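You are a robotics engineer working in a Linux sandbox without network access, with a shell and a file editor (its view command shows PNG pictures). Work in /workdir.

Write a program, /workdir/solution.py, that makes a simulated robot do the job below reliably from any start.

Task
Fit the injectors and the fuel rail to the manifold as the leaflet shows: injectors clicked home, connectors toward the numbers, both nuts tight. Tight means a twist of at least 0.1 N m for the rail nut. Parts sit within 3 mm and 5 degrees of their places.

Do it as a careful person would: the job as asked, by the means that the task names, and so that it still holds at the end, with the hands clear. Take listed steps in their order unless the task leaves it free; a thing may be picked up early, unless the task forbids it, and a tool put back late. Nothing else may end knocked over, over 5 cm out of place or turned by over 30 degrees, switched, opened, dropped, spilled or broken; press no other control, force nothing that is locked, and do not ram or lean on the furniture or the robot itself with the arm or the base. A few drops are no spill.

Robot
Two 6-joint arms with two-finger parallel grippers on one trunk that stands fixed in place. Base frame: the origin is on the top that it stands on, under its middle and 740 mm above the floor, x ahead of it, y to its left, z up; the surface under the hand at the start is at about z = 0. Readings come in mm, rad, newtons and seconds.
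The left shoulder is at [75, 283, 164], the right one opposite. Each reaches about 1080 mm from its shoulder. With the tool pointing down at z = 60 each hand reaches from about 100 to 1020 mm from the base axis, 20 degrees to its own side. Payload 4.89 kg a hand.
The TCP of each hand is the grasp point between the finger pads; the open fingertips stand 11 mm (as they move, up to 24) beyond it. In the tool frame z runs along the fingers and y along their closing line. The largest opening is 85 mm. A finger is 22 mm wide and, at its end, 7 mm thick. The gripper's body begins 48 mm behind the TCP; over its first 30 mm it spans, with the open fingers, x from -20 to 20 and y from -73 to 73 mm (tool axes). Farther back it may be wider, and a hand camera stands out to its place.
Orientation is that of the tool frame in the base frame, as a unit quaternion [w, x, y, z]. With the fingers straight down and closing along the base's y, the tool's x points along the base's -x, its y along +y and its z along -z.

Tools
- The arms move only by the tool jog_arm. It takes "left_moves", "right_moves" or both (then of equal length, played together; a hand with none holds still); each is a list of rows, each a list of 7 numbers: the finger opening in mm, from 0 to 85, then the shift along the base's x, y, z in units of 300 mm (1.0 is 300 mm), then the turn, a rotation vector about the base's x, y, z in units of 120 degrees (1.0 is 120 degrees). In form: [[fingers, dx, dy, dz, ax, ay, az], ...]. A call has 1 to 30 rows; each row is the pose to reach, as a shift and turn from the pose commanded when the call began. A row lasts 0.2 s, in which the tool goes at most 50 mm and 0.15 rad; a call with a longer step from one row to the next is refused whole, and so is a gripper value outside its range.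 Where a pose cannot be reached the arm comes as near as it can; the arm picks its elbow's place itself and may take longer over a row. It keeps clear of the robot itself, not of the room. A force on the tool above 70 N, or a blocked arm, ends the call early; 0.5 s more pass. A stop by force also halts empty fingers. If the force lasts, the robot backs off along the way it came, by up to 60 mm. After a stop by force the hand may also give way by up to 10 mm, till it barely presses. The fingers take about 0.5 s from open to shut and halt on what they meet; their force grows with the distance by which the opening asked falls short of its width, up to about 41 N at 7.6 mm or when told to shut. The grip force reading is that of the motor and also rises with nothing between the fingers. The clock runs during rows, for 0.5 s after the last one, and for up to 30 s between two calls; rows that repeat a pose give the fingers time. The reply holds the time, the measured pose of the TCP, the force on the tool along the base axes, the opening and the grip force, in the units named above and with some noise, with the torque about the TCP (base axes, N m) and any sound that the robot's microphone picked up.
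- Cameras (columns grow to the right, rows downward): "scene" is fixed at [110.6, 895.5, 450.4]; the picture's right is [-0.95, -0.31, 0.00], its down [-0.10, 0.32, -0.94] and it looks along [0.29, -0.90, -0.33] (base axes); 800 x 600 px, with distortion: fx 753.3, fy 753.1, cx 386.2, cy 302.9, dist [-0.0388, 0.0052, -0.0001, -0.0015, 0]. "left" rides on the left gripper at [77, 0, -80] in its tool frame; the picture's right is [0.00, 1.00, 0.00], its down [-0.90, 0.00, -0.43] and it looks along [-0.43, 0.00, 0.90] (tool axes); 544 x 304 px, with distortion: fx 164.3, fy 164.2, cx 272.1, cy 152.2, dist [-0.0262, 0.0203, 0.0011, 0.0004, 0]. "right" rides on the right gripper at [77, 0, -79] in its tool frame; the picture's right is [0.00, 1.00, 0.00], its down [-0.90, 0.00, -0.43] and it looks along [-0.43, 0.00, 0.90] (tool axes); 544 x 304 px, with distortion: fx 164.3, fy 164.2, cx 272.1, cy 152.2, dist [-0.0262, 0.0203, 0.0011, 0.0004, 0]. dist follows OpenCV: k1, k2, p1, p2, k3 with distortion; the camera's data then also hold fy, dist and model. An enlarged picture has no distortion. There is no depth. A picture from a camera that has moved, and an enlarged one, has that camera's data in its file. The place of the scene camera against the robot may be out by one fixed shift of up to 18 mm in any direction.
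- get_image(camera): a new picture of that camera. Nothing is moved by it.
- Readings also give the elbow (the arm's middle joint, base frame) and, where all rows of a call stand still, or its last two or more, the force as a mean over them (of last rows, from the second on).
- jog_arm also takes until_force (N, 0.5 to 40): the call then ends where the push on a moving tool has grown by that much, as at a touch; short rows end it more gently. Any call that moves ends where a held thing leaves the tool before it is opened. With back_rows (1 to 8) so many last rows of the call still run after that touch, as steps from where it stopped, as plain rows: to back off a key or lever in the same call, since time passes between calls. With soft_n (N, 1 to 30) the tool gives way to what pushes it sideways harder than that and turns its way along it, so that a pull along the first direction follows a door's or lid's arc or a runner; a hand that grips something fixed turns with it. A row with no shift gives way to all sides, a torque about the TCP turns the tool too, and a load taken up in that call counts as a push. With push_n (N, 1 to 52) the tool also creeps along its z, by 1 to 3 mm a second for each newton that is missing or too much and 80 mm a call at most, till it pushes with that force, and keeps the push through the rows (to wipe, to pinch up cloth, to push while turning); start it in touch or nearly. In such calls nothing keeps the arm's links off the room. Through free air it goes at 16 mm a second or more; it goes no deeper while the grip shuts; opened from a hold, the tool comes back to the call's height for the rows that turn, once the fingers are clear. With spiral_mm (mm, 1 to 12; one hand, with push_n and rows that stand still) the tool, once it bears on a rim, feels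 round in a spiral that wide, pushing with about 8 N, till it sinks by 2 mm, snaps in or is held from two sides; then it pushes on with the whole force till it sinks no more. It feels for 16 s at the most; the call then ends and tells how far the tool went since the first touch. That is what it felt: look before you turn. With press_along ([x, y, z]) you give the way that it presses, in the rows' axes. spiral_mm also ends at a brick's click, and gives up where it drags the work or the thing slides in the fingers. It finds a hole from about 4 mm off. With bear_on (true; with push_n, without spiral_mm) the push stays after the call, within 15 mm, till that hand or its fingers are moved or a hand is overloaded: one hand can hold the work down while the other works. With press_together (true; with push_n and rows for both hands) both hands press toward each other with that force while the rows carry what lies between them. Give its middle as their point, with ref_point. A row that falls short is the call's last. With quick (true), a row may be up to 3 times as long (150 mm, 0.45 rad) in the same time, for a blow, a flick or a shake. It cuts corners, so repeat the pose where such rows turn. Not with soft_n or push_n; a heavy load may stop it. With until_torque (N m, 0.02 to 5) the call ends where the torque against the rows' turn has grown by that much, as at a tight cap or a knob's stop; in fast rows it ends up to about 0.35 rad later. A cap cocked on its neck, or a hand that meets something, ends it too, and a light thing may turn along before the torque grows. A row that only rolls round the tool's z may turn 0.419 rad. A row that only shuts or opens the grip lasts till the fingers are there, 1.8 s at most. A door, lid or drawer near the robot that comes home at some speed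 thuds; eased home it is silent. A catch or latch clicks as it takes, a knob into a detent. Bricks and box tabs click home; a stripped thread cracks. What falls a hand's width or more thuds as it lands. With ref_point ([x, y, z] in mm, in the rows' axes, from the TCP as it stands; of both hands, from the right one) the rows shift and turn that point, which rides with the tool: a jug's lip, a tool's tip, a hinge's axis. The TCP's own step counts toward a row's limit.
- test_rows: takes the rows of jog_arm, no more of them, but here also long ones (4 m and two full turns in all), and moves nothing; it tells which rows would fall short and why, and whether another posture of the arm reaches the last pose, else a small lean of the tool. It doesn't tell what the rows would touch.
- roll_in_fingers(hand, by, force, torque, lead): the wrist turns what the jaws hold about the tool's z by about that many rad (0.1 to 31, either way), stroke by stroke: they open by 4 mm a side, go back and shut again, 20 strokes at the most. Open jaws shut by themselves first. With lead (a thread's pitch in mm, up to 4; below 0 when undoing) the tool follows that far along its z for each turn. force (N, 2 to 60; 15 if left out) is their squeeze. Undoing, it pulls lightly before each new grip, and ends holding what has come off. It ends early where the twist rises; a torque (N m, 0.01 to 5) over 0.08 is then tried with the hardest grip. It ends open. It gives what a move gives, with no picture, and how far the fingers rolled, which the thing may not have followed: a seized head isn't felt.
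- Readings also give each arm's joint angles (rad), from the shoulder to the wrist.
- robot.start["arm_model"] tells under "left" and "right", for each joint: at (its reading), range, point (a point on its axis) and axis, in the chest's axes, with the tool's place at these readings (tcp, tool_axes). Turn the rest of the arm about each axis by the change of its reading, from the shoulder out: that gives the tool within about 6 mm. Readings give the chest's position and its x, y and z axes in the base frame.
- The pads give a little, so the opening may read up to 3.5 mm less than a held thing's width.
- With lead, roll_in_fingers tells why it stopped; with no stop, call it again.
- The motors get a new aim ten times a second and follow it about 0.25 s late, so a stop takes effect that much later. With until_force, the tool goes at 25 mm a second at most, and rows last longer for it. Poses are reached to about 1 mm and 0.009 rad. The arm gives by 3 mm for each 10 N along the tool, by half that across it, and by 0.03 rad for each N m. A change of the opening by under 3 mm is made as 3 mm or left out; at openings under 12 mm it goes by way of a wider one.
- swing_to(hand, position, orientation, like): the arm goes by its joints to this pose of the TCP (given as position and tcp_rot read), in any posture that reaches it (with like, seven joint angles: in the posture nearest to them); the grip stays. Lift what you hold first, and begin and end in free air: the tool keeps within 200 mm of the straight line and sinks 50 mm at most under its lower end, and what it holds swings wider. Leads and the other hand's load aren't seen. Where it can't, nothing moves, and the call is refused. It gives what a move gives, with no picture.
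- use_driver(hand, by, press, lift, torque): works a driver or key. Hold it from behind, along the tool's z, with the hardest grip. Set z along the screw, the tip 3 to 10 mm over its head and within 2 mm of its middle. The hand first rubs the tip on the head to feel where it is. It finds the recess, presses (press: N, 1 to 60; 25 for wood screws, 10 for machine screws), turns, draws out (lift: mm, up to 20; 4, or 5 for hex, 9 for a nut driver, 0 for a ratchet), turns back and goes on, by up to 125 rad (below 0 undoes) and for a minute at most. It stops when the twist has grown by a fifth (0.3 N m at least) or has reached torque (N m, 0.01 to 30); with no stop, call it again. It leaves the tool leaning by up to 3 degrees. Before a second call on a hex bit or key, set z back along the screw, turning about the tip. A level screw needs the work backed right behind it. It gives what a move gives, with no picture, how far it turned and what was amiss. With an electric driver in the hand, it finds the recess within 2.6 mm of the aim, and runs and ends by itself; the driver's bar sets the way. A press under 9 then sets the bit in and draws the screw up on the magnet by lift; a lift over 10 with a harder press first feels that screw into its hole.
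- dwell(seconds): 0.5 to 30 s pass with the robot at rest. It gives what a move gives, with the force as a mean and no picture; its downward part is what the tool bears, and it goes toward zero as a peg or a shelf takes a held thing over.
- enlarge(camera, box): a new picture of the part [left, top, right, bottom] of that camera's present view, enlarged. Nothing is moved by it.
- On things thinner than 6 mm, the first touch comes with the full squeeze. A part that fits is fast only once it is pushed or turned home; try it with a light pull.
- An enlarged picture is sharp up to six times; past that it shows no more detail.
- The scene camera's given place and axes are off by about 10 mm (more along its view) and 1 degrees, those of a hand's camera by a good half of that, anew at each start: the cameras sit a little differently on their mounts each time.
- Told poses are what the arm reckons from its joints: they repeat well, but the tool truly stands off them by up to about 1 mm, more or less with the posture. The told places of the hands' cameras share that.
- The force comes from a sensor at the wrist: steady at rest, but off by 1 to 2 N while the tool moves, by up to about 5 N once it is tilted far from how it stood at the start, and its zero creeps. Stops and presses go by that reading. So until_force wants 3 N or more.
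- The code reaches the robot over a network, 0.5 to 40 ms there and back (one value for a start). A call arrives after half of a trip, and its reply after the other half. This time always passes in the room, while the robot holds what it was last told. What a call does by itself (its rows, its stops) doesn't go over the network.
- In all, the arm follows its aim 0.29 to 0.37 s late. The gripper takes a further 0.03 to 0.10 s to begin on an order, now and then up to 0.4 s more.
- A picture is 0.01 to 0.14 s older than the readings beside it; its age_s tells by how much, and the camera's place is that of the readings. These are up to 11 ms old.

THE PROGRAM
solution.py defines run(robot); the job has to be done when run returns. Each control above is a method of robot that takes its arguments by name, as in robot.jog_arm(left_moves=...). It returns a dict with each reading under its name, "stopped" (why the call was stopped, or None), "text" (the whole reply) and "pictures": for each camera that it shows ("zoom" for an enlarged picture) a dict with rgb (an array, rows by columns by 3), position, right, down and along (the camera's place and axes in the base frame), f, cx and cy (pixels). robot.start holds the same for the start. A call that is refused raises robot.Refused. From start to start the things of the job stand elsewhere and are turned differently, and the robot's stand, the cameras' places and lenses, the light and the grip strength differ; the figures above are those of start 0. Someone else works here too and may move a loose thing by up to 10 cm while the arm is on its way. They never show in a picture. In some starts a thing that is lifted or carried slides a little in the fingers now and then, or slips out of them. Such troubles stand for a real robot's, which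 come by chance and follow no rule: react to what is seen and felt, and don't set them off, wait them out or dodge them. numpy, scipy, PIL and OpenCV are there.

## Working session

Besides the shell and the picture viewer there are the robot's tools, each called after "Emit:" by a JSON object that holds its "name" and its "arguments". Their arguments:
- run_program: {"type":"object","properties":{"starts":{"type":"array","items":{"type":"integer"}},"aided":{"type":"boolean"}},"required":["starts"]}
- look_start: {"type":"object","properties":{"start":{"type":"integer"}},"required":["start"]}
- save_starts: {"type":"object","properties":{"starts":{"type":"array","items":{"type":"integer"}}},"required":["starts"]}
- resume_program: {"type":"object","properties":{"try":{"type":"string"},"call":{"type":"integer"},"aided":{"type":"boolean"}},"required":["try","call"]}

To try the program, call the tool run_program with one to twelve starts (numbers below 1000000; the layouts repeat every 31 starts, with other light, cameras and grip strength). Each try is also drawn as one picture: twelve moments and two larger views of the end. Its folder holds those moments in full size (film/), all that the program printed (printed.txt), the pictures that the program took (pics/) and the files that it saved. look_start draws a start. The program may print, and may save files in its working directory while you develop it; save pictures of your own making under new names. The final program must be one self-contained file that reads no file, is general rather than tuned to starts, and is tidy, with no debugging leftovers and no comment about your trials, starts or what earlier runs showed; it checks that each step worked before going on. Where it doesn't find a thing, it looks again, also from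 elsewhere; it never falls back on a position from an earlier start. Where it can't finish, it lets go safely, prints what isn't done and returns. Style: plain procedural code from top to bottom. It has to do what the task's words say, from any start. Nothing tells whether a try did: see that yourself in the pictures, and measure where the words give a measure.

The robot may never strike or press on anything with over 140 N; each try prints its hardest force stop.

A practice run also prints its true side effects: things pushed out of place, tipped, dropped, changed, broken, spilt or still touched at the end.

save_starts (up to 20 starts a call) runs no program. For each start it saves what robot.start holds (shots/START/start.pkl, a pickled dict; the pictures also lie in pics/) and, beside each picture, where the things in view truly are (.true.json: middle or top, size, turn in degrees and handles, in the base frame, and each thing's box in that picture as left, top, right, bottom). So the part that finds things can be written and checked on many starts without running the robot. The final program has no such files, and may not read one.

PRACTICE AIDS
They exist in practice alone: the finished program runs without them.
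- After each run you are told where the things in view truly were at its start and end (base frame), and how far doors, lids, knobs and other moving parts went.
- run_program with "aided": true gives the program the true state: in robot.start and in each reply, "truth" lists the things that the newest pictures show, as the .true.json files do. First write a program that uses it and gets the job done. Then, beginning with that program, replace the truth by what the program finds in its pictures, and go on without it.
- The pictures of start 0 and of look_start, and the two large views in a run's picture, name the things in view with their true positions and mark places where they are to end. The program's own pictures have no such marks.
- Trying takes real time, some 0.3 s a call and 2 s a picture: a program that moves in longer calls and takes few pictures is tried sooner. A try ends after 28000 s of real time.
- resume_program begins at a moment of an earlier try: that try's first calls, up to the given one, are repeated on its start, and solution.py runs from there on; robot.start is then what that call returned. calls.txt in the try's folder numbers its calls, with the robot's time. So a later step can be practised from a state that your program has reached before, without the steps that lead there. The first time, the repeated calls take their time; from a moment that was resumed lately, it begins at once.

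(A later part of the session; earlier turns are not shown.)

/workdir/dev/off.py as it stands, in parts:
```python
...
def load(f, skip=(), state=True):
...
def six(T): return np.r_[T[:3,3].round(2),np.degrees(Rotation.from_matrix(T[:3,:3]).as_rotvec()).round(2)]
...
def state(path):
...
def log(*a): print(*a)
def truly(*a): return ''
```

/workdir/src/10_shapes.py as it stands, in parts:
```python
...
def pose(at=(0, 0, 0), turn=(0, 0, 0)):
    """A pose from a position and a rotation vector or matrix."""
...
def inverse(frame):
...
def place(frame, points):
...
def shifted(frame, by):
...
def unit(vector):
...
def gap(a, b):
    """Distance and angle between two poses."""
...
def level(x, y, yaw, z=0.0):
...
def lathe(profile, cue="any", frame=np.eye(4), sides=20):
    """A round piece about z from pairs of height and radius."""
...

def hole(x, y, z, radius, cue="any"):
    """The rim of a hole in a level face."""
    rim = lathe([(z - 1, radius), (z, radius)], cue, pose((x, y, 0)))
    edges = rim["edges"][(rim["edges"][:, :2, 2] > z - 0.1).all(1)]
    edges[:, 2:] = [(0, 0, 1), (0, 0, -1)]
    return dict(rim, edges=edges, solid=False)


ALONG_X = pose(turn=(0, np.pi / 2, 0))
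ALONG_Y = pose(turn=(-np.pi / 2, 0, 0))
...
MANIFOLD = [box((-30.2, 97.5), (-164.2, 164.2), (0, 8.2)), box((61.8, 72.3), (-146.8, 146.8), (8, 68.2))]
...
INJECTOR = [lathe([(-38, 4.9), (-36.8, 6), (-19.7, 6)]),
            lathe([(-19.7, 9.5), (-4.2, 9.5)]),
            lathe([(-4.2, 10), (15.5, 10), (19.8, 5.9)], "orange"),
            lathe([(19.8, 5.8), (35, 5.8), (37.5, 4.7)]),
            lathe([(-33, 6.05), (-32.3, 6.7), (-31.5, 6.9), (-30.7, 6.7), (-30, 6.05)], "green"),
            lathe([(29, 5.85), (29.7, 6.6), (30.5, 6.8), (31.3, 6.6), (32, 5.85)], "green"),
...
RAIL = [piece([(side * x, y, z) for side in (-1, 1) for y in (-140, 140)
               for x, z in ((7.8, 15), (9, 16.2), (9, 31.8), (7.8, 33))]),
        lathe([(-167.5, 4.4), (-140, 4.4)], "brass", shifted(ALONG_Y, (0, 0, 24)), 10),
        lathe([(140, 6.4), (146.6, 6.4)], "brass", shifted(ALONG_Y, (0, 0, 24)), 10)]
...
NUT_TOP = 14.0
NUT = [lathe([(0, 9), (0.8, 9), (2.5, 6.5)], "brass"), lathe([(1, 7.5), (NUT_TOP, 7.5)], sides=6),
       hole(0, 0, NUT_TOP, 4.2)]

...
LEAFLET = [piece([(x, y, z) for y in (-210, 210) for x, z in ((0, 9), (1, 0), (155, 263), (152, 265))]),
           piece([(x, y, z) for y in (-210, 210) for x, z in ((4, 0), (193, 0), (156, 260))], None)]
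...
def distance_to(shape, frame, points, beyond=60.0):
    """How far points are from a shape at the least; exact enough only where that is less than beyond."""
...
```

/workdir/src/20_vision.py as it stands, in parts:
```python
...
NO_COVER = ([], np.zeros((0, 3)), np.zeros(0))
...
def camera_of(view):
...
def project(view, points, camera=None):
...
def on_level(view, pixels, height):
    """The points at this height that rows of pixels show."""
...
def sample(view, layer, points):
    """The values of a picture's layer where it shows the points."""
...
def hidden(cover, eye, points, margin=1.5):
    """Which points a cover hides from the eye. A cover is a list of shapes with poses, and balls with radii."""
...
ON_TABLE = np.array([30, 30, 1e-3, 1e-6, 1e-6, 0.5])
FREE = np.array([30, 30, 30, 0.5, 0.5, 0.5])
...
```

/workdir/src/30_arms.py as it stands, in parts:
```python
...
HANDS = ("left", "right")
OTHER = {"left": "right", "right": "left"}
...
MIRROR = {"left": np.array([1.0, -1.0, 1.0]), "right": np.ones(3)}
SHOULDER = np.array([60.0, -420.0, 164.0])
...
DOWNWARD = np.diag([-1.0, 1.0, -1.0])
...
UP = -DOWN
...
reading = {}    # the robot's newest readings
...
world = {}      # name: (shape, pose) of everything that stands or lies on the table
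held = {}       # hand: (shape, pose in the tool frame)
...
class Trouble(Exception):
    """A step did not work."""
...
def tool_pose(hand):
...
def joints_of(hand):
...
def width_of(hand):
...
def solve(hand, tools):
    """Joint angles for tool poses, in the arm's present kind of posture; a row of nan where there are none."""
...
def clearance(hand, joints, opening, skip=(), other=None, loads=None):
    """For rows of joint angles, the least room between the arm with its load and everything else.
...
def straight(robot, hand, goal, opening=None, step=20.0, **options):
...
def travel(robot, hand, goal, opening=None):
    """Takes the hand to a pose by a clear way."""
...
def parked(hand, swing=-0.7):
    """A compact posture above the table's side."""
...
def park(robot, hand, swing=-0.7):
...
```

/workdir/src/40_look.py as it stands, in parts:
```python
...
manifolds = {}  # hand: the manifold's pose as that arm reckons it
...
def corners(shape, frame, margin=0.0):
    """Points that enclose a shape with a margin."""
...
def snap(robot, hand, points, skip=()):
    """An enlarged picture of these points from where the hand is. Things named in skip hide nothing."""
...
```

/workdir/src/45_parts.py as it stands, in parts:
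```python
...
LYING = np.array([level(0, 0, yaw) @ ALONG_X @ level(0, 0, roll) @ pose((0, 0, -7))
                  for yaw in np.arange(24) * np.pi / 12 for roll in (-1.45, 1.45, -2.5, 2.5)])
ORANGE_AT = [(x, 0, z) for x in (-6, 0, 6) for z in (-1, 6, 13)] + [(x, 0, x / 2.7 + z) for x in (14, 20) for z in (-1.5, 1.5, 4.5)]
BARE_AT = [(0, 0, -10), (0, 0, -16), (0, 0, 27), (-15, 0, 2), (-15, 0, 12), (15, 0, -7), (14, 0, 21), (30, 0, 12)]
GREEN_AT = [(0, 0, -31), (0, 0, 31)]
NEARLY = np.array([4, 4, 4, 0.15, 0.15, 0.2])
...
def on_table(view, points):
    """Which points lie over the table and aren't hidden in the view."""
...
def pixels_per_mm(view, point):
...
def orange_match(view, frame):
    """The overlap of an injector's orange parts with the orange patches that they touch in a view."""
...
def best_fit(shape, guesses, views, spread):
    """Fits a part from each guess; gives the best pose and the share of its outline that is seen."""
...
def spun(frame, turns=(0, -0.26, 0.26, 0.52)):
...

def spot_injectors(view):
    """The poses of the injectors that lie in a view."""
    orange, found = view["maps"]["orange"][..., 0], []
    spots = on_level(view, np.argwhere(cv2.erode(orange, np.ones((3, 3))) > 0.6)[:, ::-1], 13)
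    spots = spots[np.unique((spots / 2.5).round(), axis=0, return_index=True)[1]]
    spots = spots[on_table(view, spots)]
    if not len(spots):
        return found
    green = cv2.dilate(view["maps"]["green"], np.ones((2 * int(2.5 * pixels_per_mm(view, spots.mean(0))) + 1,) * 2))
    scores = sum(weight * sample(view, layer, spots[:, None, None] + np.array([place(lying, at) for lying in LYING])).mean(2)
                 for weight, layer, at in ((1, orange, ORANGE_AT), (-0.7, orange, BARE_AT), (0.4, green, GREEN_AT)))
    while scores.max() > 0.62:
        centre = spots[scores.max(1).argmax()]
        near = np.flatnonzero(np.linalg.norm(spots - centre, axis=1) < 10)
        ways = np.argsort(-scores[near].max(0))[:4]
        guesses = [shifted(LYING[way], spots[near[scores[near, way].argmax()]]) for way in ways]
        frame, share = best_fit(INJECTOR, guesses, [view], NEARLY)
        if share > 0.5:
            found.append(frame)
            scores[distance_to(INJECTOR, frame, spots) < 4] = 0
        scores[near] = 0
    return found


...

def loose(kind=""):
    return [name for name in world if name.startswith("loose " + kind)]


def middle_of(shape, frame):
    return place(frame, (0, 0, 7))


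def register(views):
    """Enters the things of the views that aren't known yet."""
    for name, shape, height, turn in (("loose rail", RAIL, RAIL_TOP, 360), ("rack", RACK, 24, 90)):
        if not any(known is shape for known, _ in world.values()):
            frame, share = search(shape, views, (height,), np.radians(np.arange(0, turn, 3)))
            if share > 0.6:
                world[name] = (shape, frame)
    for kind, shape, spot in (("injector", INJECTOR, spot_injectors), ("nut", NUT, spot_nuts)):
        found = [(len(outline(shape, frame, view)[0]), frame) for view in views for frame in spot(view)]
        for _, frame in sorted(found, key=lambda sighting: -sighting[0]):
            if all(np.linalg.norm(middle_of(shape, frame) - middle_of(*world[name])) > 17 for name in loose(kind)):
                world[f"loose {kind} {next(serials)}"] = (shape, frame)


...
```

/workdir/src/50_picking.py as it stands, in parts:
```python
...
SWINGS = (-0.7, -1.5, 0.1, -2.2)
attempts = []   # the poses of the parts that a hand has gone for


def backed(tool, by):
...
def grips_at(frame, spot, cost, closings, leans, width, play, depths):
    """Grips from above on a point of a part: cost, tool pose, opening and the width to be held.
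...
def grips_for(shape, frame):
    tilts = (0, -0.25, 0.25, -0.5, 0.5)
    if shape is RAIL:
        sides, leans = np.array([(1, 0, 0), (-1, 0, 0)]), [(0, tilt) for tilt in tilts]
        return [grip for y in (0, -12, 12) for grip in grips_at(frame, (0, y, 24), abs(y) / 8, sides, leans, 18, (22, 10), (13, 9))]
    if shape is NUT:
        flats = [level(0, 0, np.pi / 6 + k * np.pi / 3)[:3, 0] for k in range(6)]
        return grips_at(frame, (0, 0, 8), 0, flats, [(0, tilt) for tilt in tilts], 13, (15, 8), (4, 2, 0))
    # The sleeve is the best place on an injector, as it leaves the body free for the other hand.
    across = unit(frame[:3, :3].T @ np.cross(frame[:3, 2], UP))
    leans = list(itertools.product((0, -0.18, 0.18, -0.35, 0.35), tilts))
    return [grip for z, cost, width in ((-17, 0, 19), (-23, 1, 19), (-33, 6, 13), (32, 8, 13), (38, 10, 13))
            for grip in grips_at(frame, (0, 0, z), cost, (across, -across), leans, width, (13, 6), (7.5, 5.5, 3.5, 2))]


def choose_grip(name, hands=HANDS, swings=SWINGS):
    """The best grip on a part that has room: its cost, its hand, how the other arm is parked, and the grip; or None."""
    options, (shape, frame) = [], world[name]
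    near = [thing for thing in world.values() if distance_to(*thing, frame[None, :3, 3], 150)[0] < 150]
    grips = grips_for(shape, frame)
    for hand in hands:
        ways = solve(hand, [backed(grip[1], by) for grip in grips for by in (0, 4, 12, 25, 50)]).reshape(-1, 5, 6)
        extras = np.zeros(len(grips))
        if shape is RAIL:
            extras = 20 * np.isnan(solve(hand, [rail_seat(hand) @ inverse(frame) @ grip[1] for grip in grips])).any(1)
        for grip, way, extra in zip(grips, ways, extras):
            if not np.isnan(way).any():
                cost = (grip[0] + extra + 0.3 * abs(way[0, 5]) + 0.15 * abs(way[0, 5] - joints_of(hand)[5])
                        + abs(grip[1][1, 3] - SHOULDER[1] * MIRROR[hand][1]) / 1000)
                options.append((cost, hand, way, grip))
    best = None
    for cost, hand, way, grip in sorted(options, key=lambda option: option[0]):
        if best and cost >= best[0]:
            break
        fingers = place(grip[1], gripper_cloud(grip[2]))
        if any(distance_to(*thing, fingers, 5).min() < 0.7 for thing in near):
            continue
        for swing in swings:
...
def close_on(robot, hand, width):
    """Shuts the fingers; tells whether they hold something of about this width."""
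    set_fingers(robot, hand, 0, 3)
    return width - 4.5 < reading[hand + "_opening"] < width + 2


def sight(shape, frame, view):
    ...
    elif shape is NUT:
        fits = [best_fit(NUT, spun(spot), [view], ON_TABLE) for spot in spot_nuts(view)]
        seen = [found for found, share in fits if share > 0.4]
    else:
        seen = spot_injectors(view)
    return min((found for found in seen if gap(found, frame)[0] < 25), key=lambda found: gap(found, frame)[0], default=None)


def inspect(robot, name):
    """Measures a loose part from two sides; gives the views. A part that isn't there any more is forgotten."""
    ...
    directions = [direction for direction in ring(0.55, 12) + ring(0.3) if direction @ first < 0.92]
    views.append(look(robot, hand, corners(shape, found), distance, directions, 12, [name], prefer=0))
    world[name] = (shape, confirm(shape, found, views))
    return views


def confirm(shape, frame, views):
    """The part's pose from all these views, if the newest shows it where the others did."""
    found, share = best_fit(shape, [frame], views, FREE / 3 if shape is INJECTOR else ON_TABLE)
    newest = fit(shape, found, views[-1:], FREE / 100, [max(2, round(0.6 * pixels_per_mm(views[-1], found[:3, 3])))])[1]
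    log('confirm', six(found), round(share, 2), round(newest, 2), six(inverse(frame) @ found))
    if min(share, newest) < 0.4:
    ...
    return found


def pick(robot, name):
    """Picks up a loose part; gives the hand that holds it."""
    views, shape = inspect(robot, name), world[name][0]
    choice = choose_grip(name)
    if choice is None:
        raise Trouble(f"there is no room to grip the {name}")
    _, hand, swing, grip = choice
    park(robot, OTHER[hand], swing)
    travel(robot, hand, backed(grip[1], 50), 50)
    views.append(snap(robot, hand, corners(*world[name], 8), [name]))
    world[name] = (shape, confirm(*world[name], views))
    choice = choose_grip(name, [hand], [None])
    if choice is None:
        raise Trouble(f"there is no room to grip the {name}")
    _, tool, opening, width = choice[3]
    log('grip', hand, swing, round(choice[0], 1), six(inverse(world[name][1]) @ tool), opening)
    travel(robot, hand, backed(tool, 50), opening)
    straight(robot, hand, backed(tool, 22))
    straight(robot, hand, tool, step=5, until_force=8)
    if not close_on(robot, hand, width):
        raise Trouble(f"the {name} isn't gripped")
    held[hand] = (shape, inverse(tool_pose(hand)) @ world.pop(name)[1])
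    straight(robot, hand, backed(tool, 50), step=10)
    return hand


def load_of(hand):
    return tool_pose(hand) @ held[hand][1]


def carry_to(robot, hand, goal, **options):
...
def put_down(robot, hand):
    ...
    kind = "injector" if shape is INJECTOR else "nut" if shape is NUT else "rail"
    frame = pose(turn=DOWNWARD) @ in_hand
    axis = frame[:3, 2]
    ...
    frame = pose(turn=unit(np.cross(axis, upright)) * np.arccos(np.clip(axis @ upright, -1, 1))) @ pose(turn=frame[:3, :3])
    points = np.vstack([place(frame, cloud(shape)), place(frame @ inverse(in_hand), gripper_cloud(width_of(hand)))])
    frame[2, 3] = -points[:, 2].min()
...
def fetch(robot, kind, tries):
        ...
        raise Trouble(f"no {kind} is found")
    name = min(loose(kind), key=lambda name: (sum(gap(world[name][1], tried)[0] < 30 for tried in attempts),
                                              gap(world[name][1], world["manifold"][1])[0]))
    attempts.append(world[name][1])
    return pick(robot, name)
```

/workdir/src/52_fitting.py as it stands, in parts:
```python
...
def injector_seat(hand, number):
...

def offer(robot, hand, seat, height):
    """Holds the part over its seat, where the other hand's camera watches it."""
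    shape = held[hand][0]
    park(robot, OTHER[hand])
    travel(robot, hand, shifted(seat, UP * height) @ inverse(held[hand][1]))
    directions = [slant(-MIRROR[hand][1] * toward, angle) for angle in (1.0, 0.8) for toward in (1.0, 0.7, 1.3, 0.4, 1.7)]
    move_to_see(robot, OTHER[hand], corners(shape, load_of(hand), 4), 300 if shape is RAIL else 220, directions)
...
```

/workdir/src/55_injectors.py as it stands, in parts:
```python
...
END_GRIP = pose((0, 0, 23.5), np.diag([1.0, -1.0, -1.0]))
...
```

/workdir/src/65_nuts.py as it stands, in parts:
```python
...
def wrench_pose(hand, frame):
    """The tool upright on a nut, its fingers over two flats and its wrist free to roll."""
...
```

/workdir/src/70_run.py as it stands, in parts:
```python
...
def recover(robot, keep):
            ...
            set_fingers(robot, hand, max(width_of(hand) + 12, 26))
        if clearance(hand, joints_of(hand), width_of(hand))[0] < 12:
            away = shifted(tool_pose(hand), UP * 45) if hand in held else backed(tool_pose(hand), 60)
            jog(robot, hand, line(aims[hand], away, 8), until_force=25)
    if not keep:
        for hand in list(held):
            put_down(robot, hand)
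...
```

```bash
cd /workdir && cat > dev/ed.py <<'EOF'
def sub(path, old, new, count=1):
    path='/workdir/'+path; s=open(path).read(); assert s.count(old)>=1, (path, old); open(path,'w').write(s.replace(old,new,count))
def cut(path, start, end, new=''):
    path='/workdir/'+path; s=open(path).read(); a=s.index(start); b=s.index(end,a) if end else len(s); open(path,'w').write(s[:a]+new+s[b:])
EOF
python3 - <<'EOF'
exec(open('dev/ed.py').read())
sub('src/10_shapes.py','''       hole(0, 0, NUT_TOP, 4.2)]''','''       hole(0, 0, NUT_TOP, 4.2), hole(0, 0, 0, 4.2, facing=-1)]''')
cut('src/10_shapes.py','def hole(','ALONG_X =','''def hole(x, y, z, radius, facing=1):
    """The rim of a hole in a level face."""
    rim = lathe([(z - facing, radius), (z, radius)], frame=pose((x, y, 0)))
    edges = rim["edges"][(abs(rim["edges"][:, :2, 2] - z) < 0.1).all(1)]
    edges[:, 2:] = [(0, 0, facing), (0, 0, -facing)]
    return dict(rim, edges=edges, solid=False)


''')

P='src/45_parts.py'
cut(P,'def spot_injectors','def loose(','''def patches(view, shape, area):
    """The patches of a part's own colour in a view that cover this area of the table, each as rows of pixels."""
    mask = view["maps"]["orange"][..., 0] > 0.6
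    if shape is NUT:
        mask = (view["maps"]["brass"][..., 0] > 0.75) & (cv2.dilate(view["maps"]["orange"], np.ones((5, 5))) < 0.8)
    count, labels = cv2.connectedComponents(cv2.morphologyEx(mask.astype(np.uint8), cv2.MORPH_CLOSE, np.ones((5, 5))))
    found = [np.argwhere(labels == label)[:, ::-1] for label in range(1, count)]
    return [pixels for pixels in found if len(pixels) > area * pixels_per_mm(view, on_level(view, pixels[:1], 10)[0]) ** 2]


def green_near(view, point, reach):
    return cv2.dilate(view["maps"]["green"], np.ones((2 * int(reach * pixels_per_mm(view, point)) + 1,) * 2))


def spot_injectors(view):
    """The poses of the injectors in a view; only the place is right for one that doesn't lie flat on the table."""
    orange, found = view["maps"]["orange"][..., 0], []
    spots = on_level(view, np.argwhere(cv2.erode(orange, np.ones((3, 3))) > 0.6)[:, ::-1], 13)
    spots = spots[np.unique((spots / 2.5).round(), axis=0, return_index=True)[1]]
    spots = spots[on_table(view, spots)]
    if not len(spots):
        return found
    layers = (1, orange, ORANGE_AT), (-0.7, orange, BARE_AT), (0.4, green_near(view, spots.mean(0), 2.5), GREEN_AT)
    scores = sum(weight * sample(view, layer, spots[:, None, None] + np.array([place(lying, at) for lying in LYING])).mean(2)
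                 for weight, layer, at in layers)
    while scores.max() > 0.62:
        centre = spots[scores.max(1).argmax()]
        near = np.flatnonzero(np.linalg.norm(spots - centre, axis=1) < 10)
        ways = np.argsort(-scores[near].max(0))[:4]
        guesses = [shifted(LYING[way], spots[near[scores[near, way].argmax()]]) for way in ways]
        frame, share = best_fit(INJECTOR, guesses, [view], NEARLY)
        if share > 0.5:
            found.append(frame)
            scores[distance_to(INJECTOR, frame, spots) < 4] = 0
        scores[near] = 0
    for pixels in patches(view, INJECTOR, 150):
        spots = on_level(view, pixels[::5], 13)
        if (np.ptp(spots, axis=0).max() < 55 and on_table(view, spots).mean() > 0.9
                and all(np.linalg.norm(spots.mean(0) - middle_of(frame)) > 20 for frame in found)):
            found.append(shifted(LYING[0], spots.mean(0)))
    return found


def spot_nuts(view):
    """The places of the small brass things in a view."""
    found = []
    for pixels in patches(view, NUT, 40):
        (x, y), radius = cv2.minEnclosingCircle(on_level(view, pixels, NUT_TOP / 2)[:, :2].astype(np.float32))
        middle = np.array([[x, y, NUT_TOP / 2]])
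        if 5 < radius < 16 and on_table(view, middle)[0]:
            others = [thing for thing in world.values() if any(thing[0] is shape for shape in (RAIL, INJECTOR))]
            if not hidden((others, *NO_COVER[1:]), camera_of(view)[:3, 3], middle, 4.0)[0]:
                found.append(level(x, y, 0))
    return found


def colour_centre(shape, views, near):
    """The point where the sight lines through the part's coloured patches near a point meet."""
    across, offset = np.eye(3) * 1e-3, near * 1e-3
    for view in views:
        camera, expected = camera_of(view), project(view, near)
        middles = [(pixels.min(0) + pixels.max(0)) / 2 for pixels in patches(view, shape, 40)]
        middle = min(middles, key=lambda pixel: np.linalg.norm(pixel - expected), default=expected)
        ray = camera[:3, :3] @ unit(np.append((middle - view["centre"]) / view["f"], 1))
        across = across + np.eye(3) - np.outer(ray, ray)
        offset = offset + camera[:3, 3] - ray * (ray @ camera[:3, 3])
    return np.linalg.solve(across, offset)


def any_poses(shape, views, near):
    """Guesses for an injector or a nut that may lie any way up, and on top of something."""
    centre = colour_centre(shape, views, middle_of(near))
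    if shape is NUT:
        axes = [pose(), pose(turn=(np.pi, 0, 0))] + [level(0, 0, yaw) @ pose(turn=(0, 1.75, 0)) for yaw in np.arange(18) * np.pi / 9]
        return [shifted(guess, centre) @ pose((0, 0, -7)) for axis in axes for guess in spun(axis, (0, np.pi / 6))]
    turns = Rotation.random(8000, 0).as_matrix()
    scores = sum(sample(view, layer, centre + (np.array(at) - (5, 0, 7)) @ np.swapaxes(turns, 1, 2)).mean(1) for view in views
                 for layer, at in ((view["maps"]["orange"][..., 0], ORANGE_AT), (green_near(view, centre, 4), GREEN_AT)))
    guesses = [pose(centre, turns[k]) @ pose((-5, 0, -7)) for k in np.argsort(-scores)[:200]]
    return sorted(guesses, key=lambda guess: -sum(orange_match(view, guess) for view in views))[:12]


''')
sub(P,'''def middle_of(shape, frame):
''','''def middle_of(frame):
''')
sub(P,'middle_of(shape, frame) - middle_of(*world[name])','middle_of(frame) - middle_of(world[name][1])')

P='src/50_picking.py'
sub(P,'''attempts = []   # the poses of the parts that a hand has gone for
''','''sought = []     # the poses of the parts that a hand has gone for
misses = []     # the hand and the tool pose of each grip that has failed
''')
sub(P,'for tried in attempts)','for tried in sought)'); sub(P,'attempts.append(world','sought.append(world')
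sub(P,'''    if shape is NUT:
        flats = [level(0, 0, np.pi / 6 + k * np.pi / 3)[:3, 0] for k in range(6)]
        return grips_at(frame, (0, 0, 8), 0, flats, [(0, tilt) for tilt in tilts], 13, (15, 8), (4, 2, 0))
    # The sleeve is the best place on an injector, as it leaves the body free for the other hand.
    across = unit(frame[:3, :3].T @ np.cross(frame[:3, 2], UP))
''','''    across = unit(frame[:3, :3].T @ np.cross(frame[:3, 2], UP))
    if shape is NUT:
        flats, leans = [level(0, 0, np.pi / 6 + k * np.pi / 3)[:3, 0] for k in range(6)], [(0, tilt) for tilt in tilts]
        if frame[2, 2] > 0.7:
            return grips_at(frame, (0, 0, 8), 0, flats, leans, 13, (15, 8), (4, 2, 0))
        if frame[2, 2] < -0.7:
            return grips_at(frame, (0, 0, 0), 0, flats, leans, 18, (12, 6), (7, 4))
        # On its side it is taken so that the camera will be uppermost when it is stood up.
        return [grip for cost, closing in ((0, across), (6, -across))
                for grip in grips_at(frame, (0, 0, 14), cost, [closing], leans, 15, (15, 8), (5, 3.5, 2))]
    # The sleeve is the best place on an injector, as it leaves the body free for the other hand.
''')
sub(P,'''                        + abs(grip[1][1, 3] - SHOULDER[1] * MIRROR[hand][1]) / 1000)
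''','''                        + abs(grip[1][1, 3] - SHOULDER[1] * MIRROR[hand][1]) / 1000)
                cost += sum(3 + 3 * (gap(tool, grip[1])[1] < 0.4) for side, tool in misses
                            if side == hand and gap(tool, grip[1])[0] < 50)
''')
sub(P,'''        fits = [best_fit(NUT, spun(spot), [view], ON_TABLE) for spot in spot_nuts(view)]
        seen = [found for found, share in fits if share > 0.4]
''','''        seen = [best_fit(NUT, spun(spot), [view], ON_TABLE)[0] for spot in spot_nuts(view)]
''')
sub(P,'''    return min((found for found in seen if gap(found, frame)[0] < 25), key=lambda found: gap(found, frame)[0], default=None)
''','''    away = [np.linalg.norm((middle_of(found) - middle_of(frame))[:2]) for found in seen]
    return seen[np.argmin(away)] if seen and min(away) < 30 else None


def freedom(shape, frame):
    """How far a part's pose may be off: one that stands flat on the table can only slide and turn."""
    return ON_TABLE if shape is not INJECTOR and abs(frame[2, 3]) < 0.01 and frame[2, 2] > 0.9999 else FREE / 3
''')
sub(P,'''directions, 12, [name], prefer=0))
''','''directions, 22, [name], prefer=0))
    found, share = best_fit(shape, [found], views, freedom(shape, found))
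    if shape is not RAIL and share < (0.85 if shape is NUT else 0.62):
        other, other_share = best_fit(shape, any_poses(shape, views, found), views, FREE / 3)
        log('any pose', six(other), round(share, 2), round(other_share, 2), truly(shape, other))
        found = other if other_share > share + 0.05 else found
''')
sub(P,'FREE / 3 if shape is INJECTOR else ON_TABLE)','freedom(shape, frame))')
sub(P,"six(inverse(frame) @ found))","six(inverse(frame) @ found), truly(shape, found))")
cut(P,'def pick(','def load_of','''def pick(robot, name):
    """Picks up a loose part; gives the hand that holds it."""
    views, shape = inspect(robot, name), world[name][0]
    choice = choose_grip(name)
    if choice is None:
        raise Trouble(f"there is no room to grip the {name}")
    _, hand, swing, (_, tool, _, _) = choice
    try:
        park(robot, OTHER[hand], swing)
        travel(robot, hand, backed(tool, 50), 50)
        views.append(snap(robot, hand, corners(*world[name], 8), [name]))
        world[name] = (shape, confirm(*world[name], views))
        choice = choose_grip(name, [hand], [None])
        if choice is None:
            raise Trouble(f"there is no room to grip the {name}")
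        _, tool, opening, width = choice[3]
        log('grip', hand, swing, round(choice[0], 1), six(inverse(world[name][1]) @ tool), opening)
        travel(robot, hand, backed(tool, 50), opening)
        straight(robot, hand, tool, step=5, until_force=8)
        if not close_on(robot, hand, width):
            raise Trouble(f"the {name} isn't gripped")
    except Trouble:
        misses.append((hand, tool))
        raise
    held[hand] = (shape, inverse(tool_pose(hand)) @ world.pop(name)[1])
    straight(robot, hand, backed(tool, 50), step=10)
    return hand


''')
sub(P,'return width - 4.5 < reading[hand + "_opening"] < width + 2','return width - 4.5 < reading[hand + "_opening"] < width + 3.5')
cut(P,'''    frame = pose(turn=DOWNWARD) @ in_hand''','''    points = np.vstack([place(frame, cloud''','''    # The hand leans so that an injector comes to lie flat, and another part as nearly upright as can be.
    frames = [pose(turn=(0, lean, 0)) @ pose(turn=DOWNWARD) @ in_hand for lean in np.arange(-0.7, 1.21, 0.02)]
    frame = pose(turn=min(frames, key=lambda frame: abs(frame[2, 2]) if shape is INJECTOR else -frame[2, 2])[:3, :3])
''')

P='src/52_fitting.py'
sub(P,'''    shape = held[hand][0]
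    park(robot, OTHER[hand])
    travel(robot, hand, shifted(seat, UP * height) @ inverse(held[hand][1]))
''','''    shape, tool = held[hand][0], seat @ inverse(held[hand][1])
    give_way(robot, hand, [tool, shifted(tool, UP * height)])
    travel(robot, hand, shifted(tool, UP * height))
''')
sub(P,'''def offer(''','''def room_beside(hand, tools, swing):
    """The room that a hand has at these poses, with the other arm parked at a swing."""
    joints = solve(hand, tools)
    if np.isnan(joints).any():
        return -np.inf
    return clearance(hand, joints, 30, set(world) - {"mast", "leaflet"}, (parked(OTHER[hand], swing), 60), {}).min()


def give_way(robot, hand, tools):
    park(robot, OTHER[hand], max(SWINGS, key=lambda swing: room_beside(hand, tools, swing)))


def offer(''')
sub('src/65_nuts.py','''    park(robot, OTHER[hand])
    tight = False''','''    give_way(robot, hand, spun(wrench_pose(hand, world[name][1]), np.arange(-2.5, 2.6, 0.5)))
    tight = False''')

P='src/70_run.py'
sub(P,'''        if clearance(hand, joints_of(hand), width_of(hand))[0] < 12:
            away = shifted(tool_pose(hand), UP * 45) if hand in held else backed(tool_pose(hand), 60)
''','''        away = shifted(tool_pose(hand), UP * 45) if hand in held else backed(tool_pose(hand), 60)
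        joints = np.vstack([joints_of(hand), solve(hand, away)])
        if not np.isnan(joints).any() and np.diff(clearance(hand, joints, width_of(hand)))[0] > 3:
''')
EOF
cat > dev/t14.py <<'EOF'
exec(open('/workdir/dev/off.py').read())
import time
for a,b in ((99,100),(101,102),(139,140)):
    vs=[load(f'runs/019_start2/v{n:03d}.pkl','loose') for n in (a,b)]
    t=time.time(); s=spot_injectors(vs[0]); g=any_poses(INJECTOR,vs,s[0]); f,sh=best_fit(INJECTOR,g,vs,FREE/3)
    print(len(s),six(f),sh,place(f,(7,0,0)),np.degrees(np.arccos(f[2,2])),time.time()-t)
EOF
python3 dev/t14.py
cat > dev/t15.py <<'EOF'
# seat feasibility over manifold places
exec(open('/workdir/dev/off.py').read())
for f in sorted(glob.glob('runs/012*/state*.pkl'))+['runs/019_start2/state0050.pkl']:
    s=pickle.load(open(f,'rb')); print(f[14:16],*(s['world'][n][1][:2,3].round() for n in('manifold','leaflet') if n in s['world']),end='; ')
print()
state('runs/019_start2/state0050.pkl')
for n in loose()+['rack']: del world[n]
for x,y in ((280,140),(280,-140),(390,140),(280,0),(280,200)):
    M=level(x,y,0); world['manifold']=(MANIFOLD,M); manifolds.update(left=M,right=M); world['leaflet']=(LEAFLET,level(x+170,y,0))
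    for hand in HANDS:
        print(x,y,hand,end=': ')
        for flip in (0,np.pi):
            for k in (0,3):
                tool=injector_seat(hand,k)@END_GRIP@level(0,0,flip)
                print([int(max(-99,room_beside(hand,[tool,shifted(tool,UP*45)],s))) for s in SWINGS],end=' ')
        print()
EOF
python3 dev/t15.py
```

```text
1 [ 168.81  139.19   20.81   93.39    4.71 -145.14] 0.7668963582642075 [165.95 138.64  14.45] 65.43453956812367 1.7329132556915283
1 [ 168.66  139.26   21.01   93.28    4.5  -144.95] 0.8003112409308732 [165.8  138.68  14.64] 65.42388990958061 1.6974492073059082
1 [ 168.73  139.39   21.39   94.      5.5  -145.76] 0.6849364880964441 [165.87 138.97  15.01] 65.60934533052773 1.9036588668823242
1/ [336.  31.] [541. 137.]; 11 [285. 129.] [501. 201.]; 3/ [336.  30.] [560. 120.]; 4/ [336.  30.] [534.  32.]; 5/ [336.  30.] [446. 214.]; 6/ [236. -70.] [453.   3.]; 7/ [335. 130.] [538.  95.]; 8/ [336.  31.] [573. -16.]; 9/ [286.  30.] [505.  38.]; 2/ [286. 131.] [507. 145.]; 
280 140 left: [20, 20, 20, 20] [20, 20, 20, 20] [-99, -99, -99, -99] [20, 20, 20, 20] 
280 140 right: [-56, -1, 18, 20] [20, 20, 20, 20] [0, -1, 18, 20] [20, 20, 20, 20] 
280 -140 left: [20, 20, 20, 20] [-56, -1, 18, 20] [20, 20, 20, 20] [0, -1, 18, 20] 
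280 -140 right: [20, 20, 20, 20] [20, 20, 20, 20] [20, 20, 20, 20] [-99, -99, -99, -99] 
390 140 left: [20, 20, 20, 20] [20, 20, 20, 20] [-99, -99, -99, -99] [20, 20, 20, 20] 
390 140 right: [20, 20, 10, 20] [20, 20, 20, 20] [20, 20, 10, 20] [20, 20, 20, 20] 
280 0 left: [20, 20, 20, 20] [20, 20, 20, 20] [20, 20, 20, 20] [20, 20, 20, 20] 
280 0 right: [20, 20, 20, 20] [20, 20, 20, 20] [20, 20, 20, 20] [20, 20, 20, 20] 
280 200 left: [14, 14, 14, 14] [20, 20, 20, 20] [-99, -99, -99, -99] [20, 20, 20, 20] 
280 200 right: [-71, -43, 20, 10] [20, 20, 20, 20] [-9, -43, 20, 10] [20, 20, 20, 20] 
```

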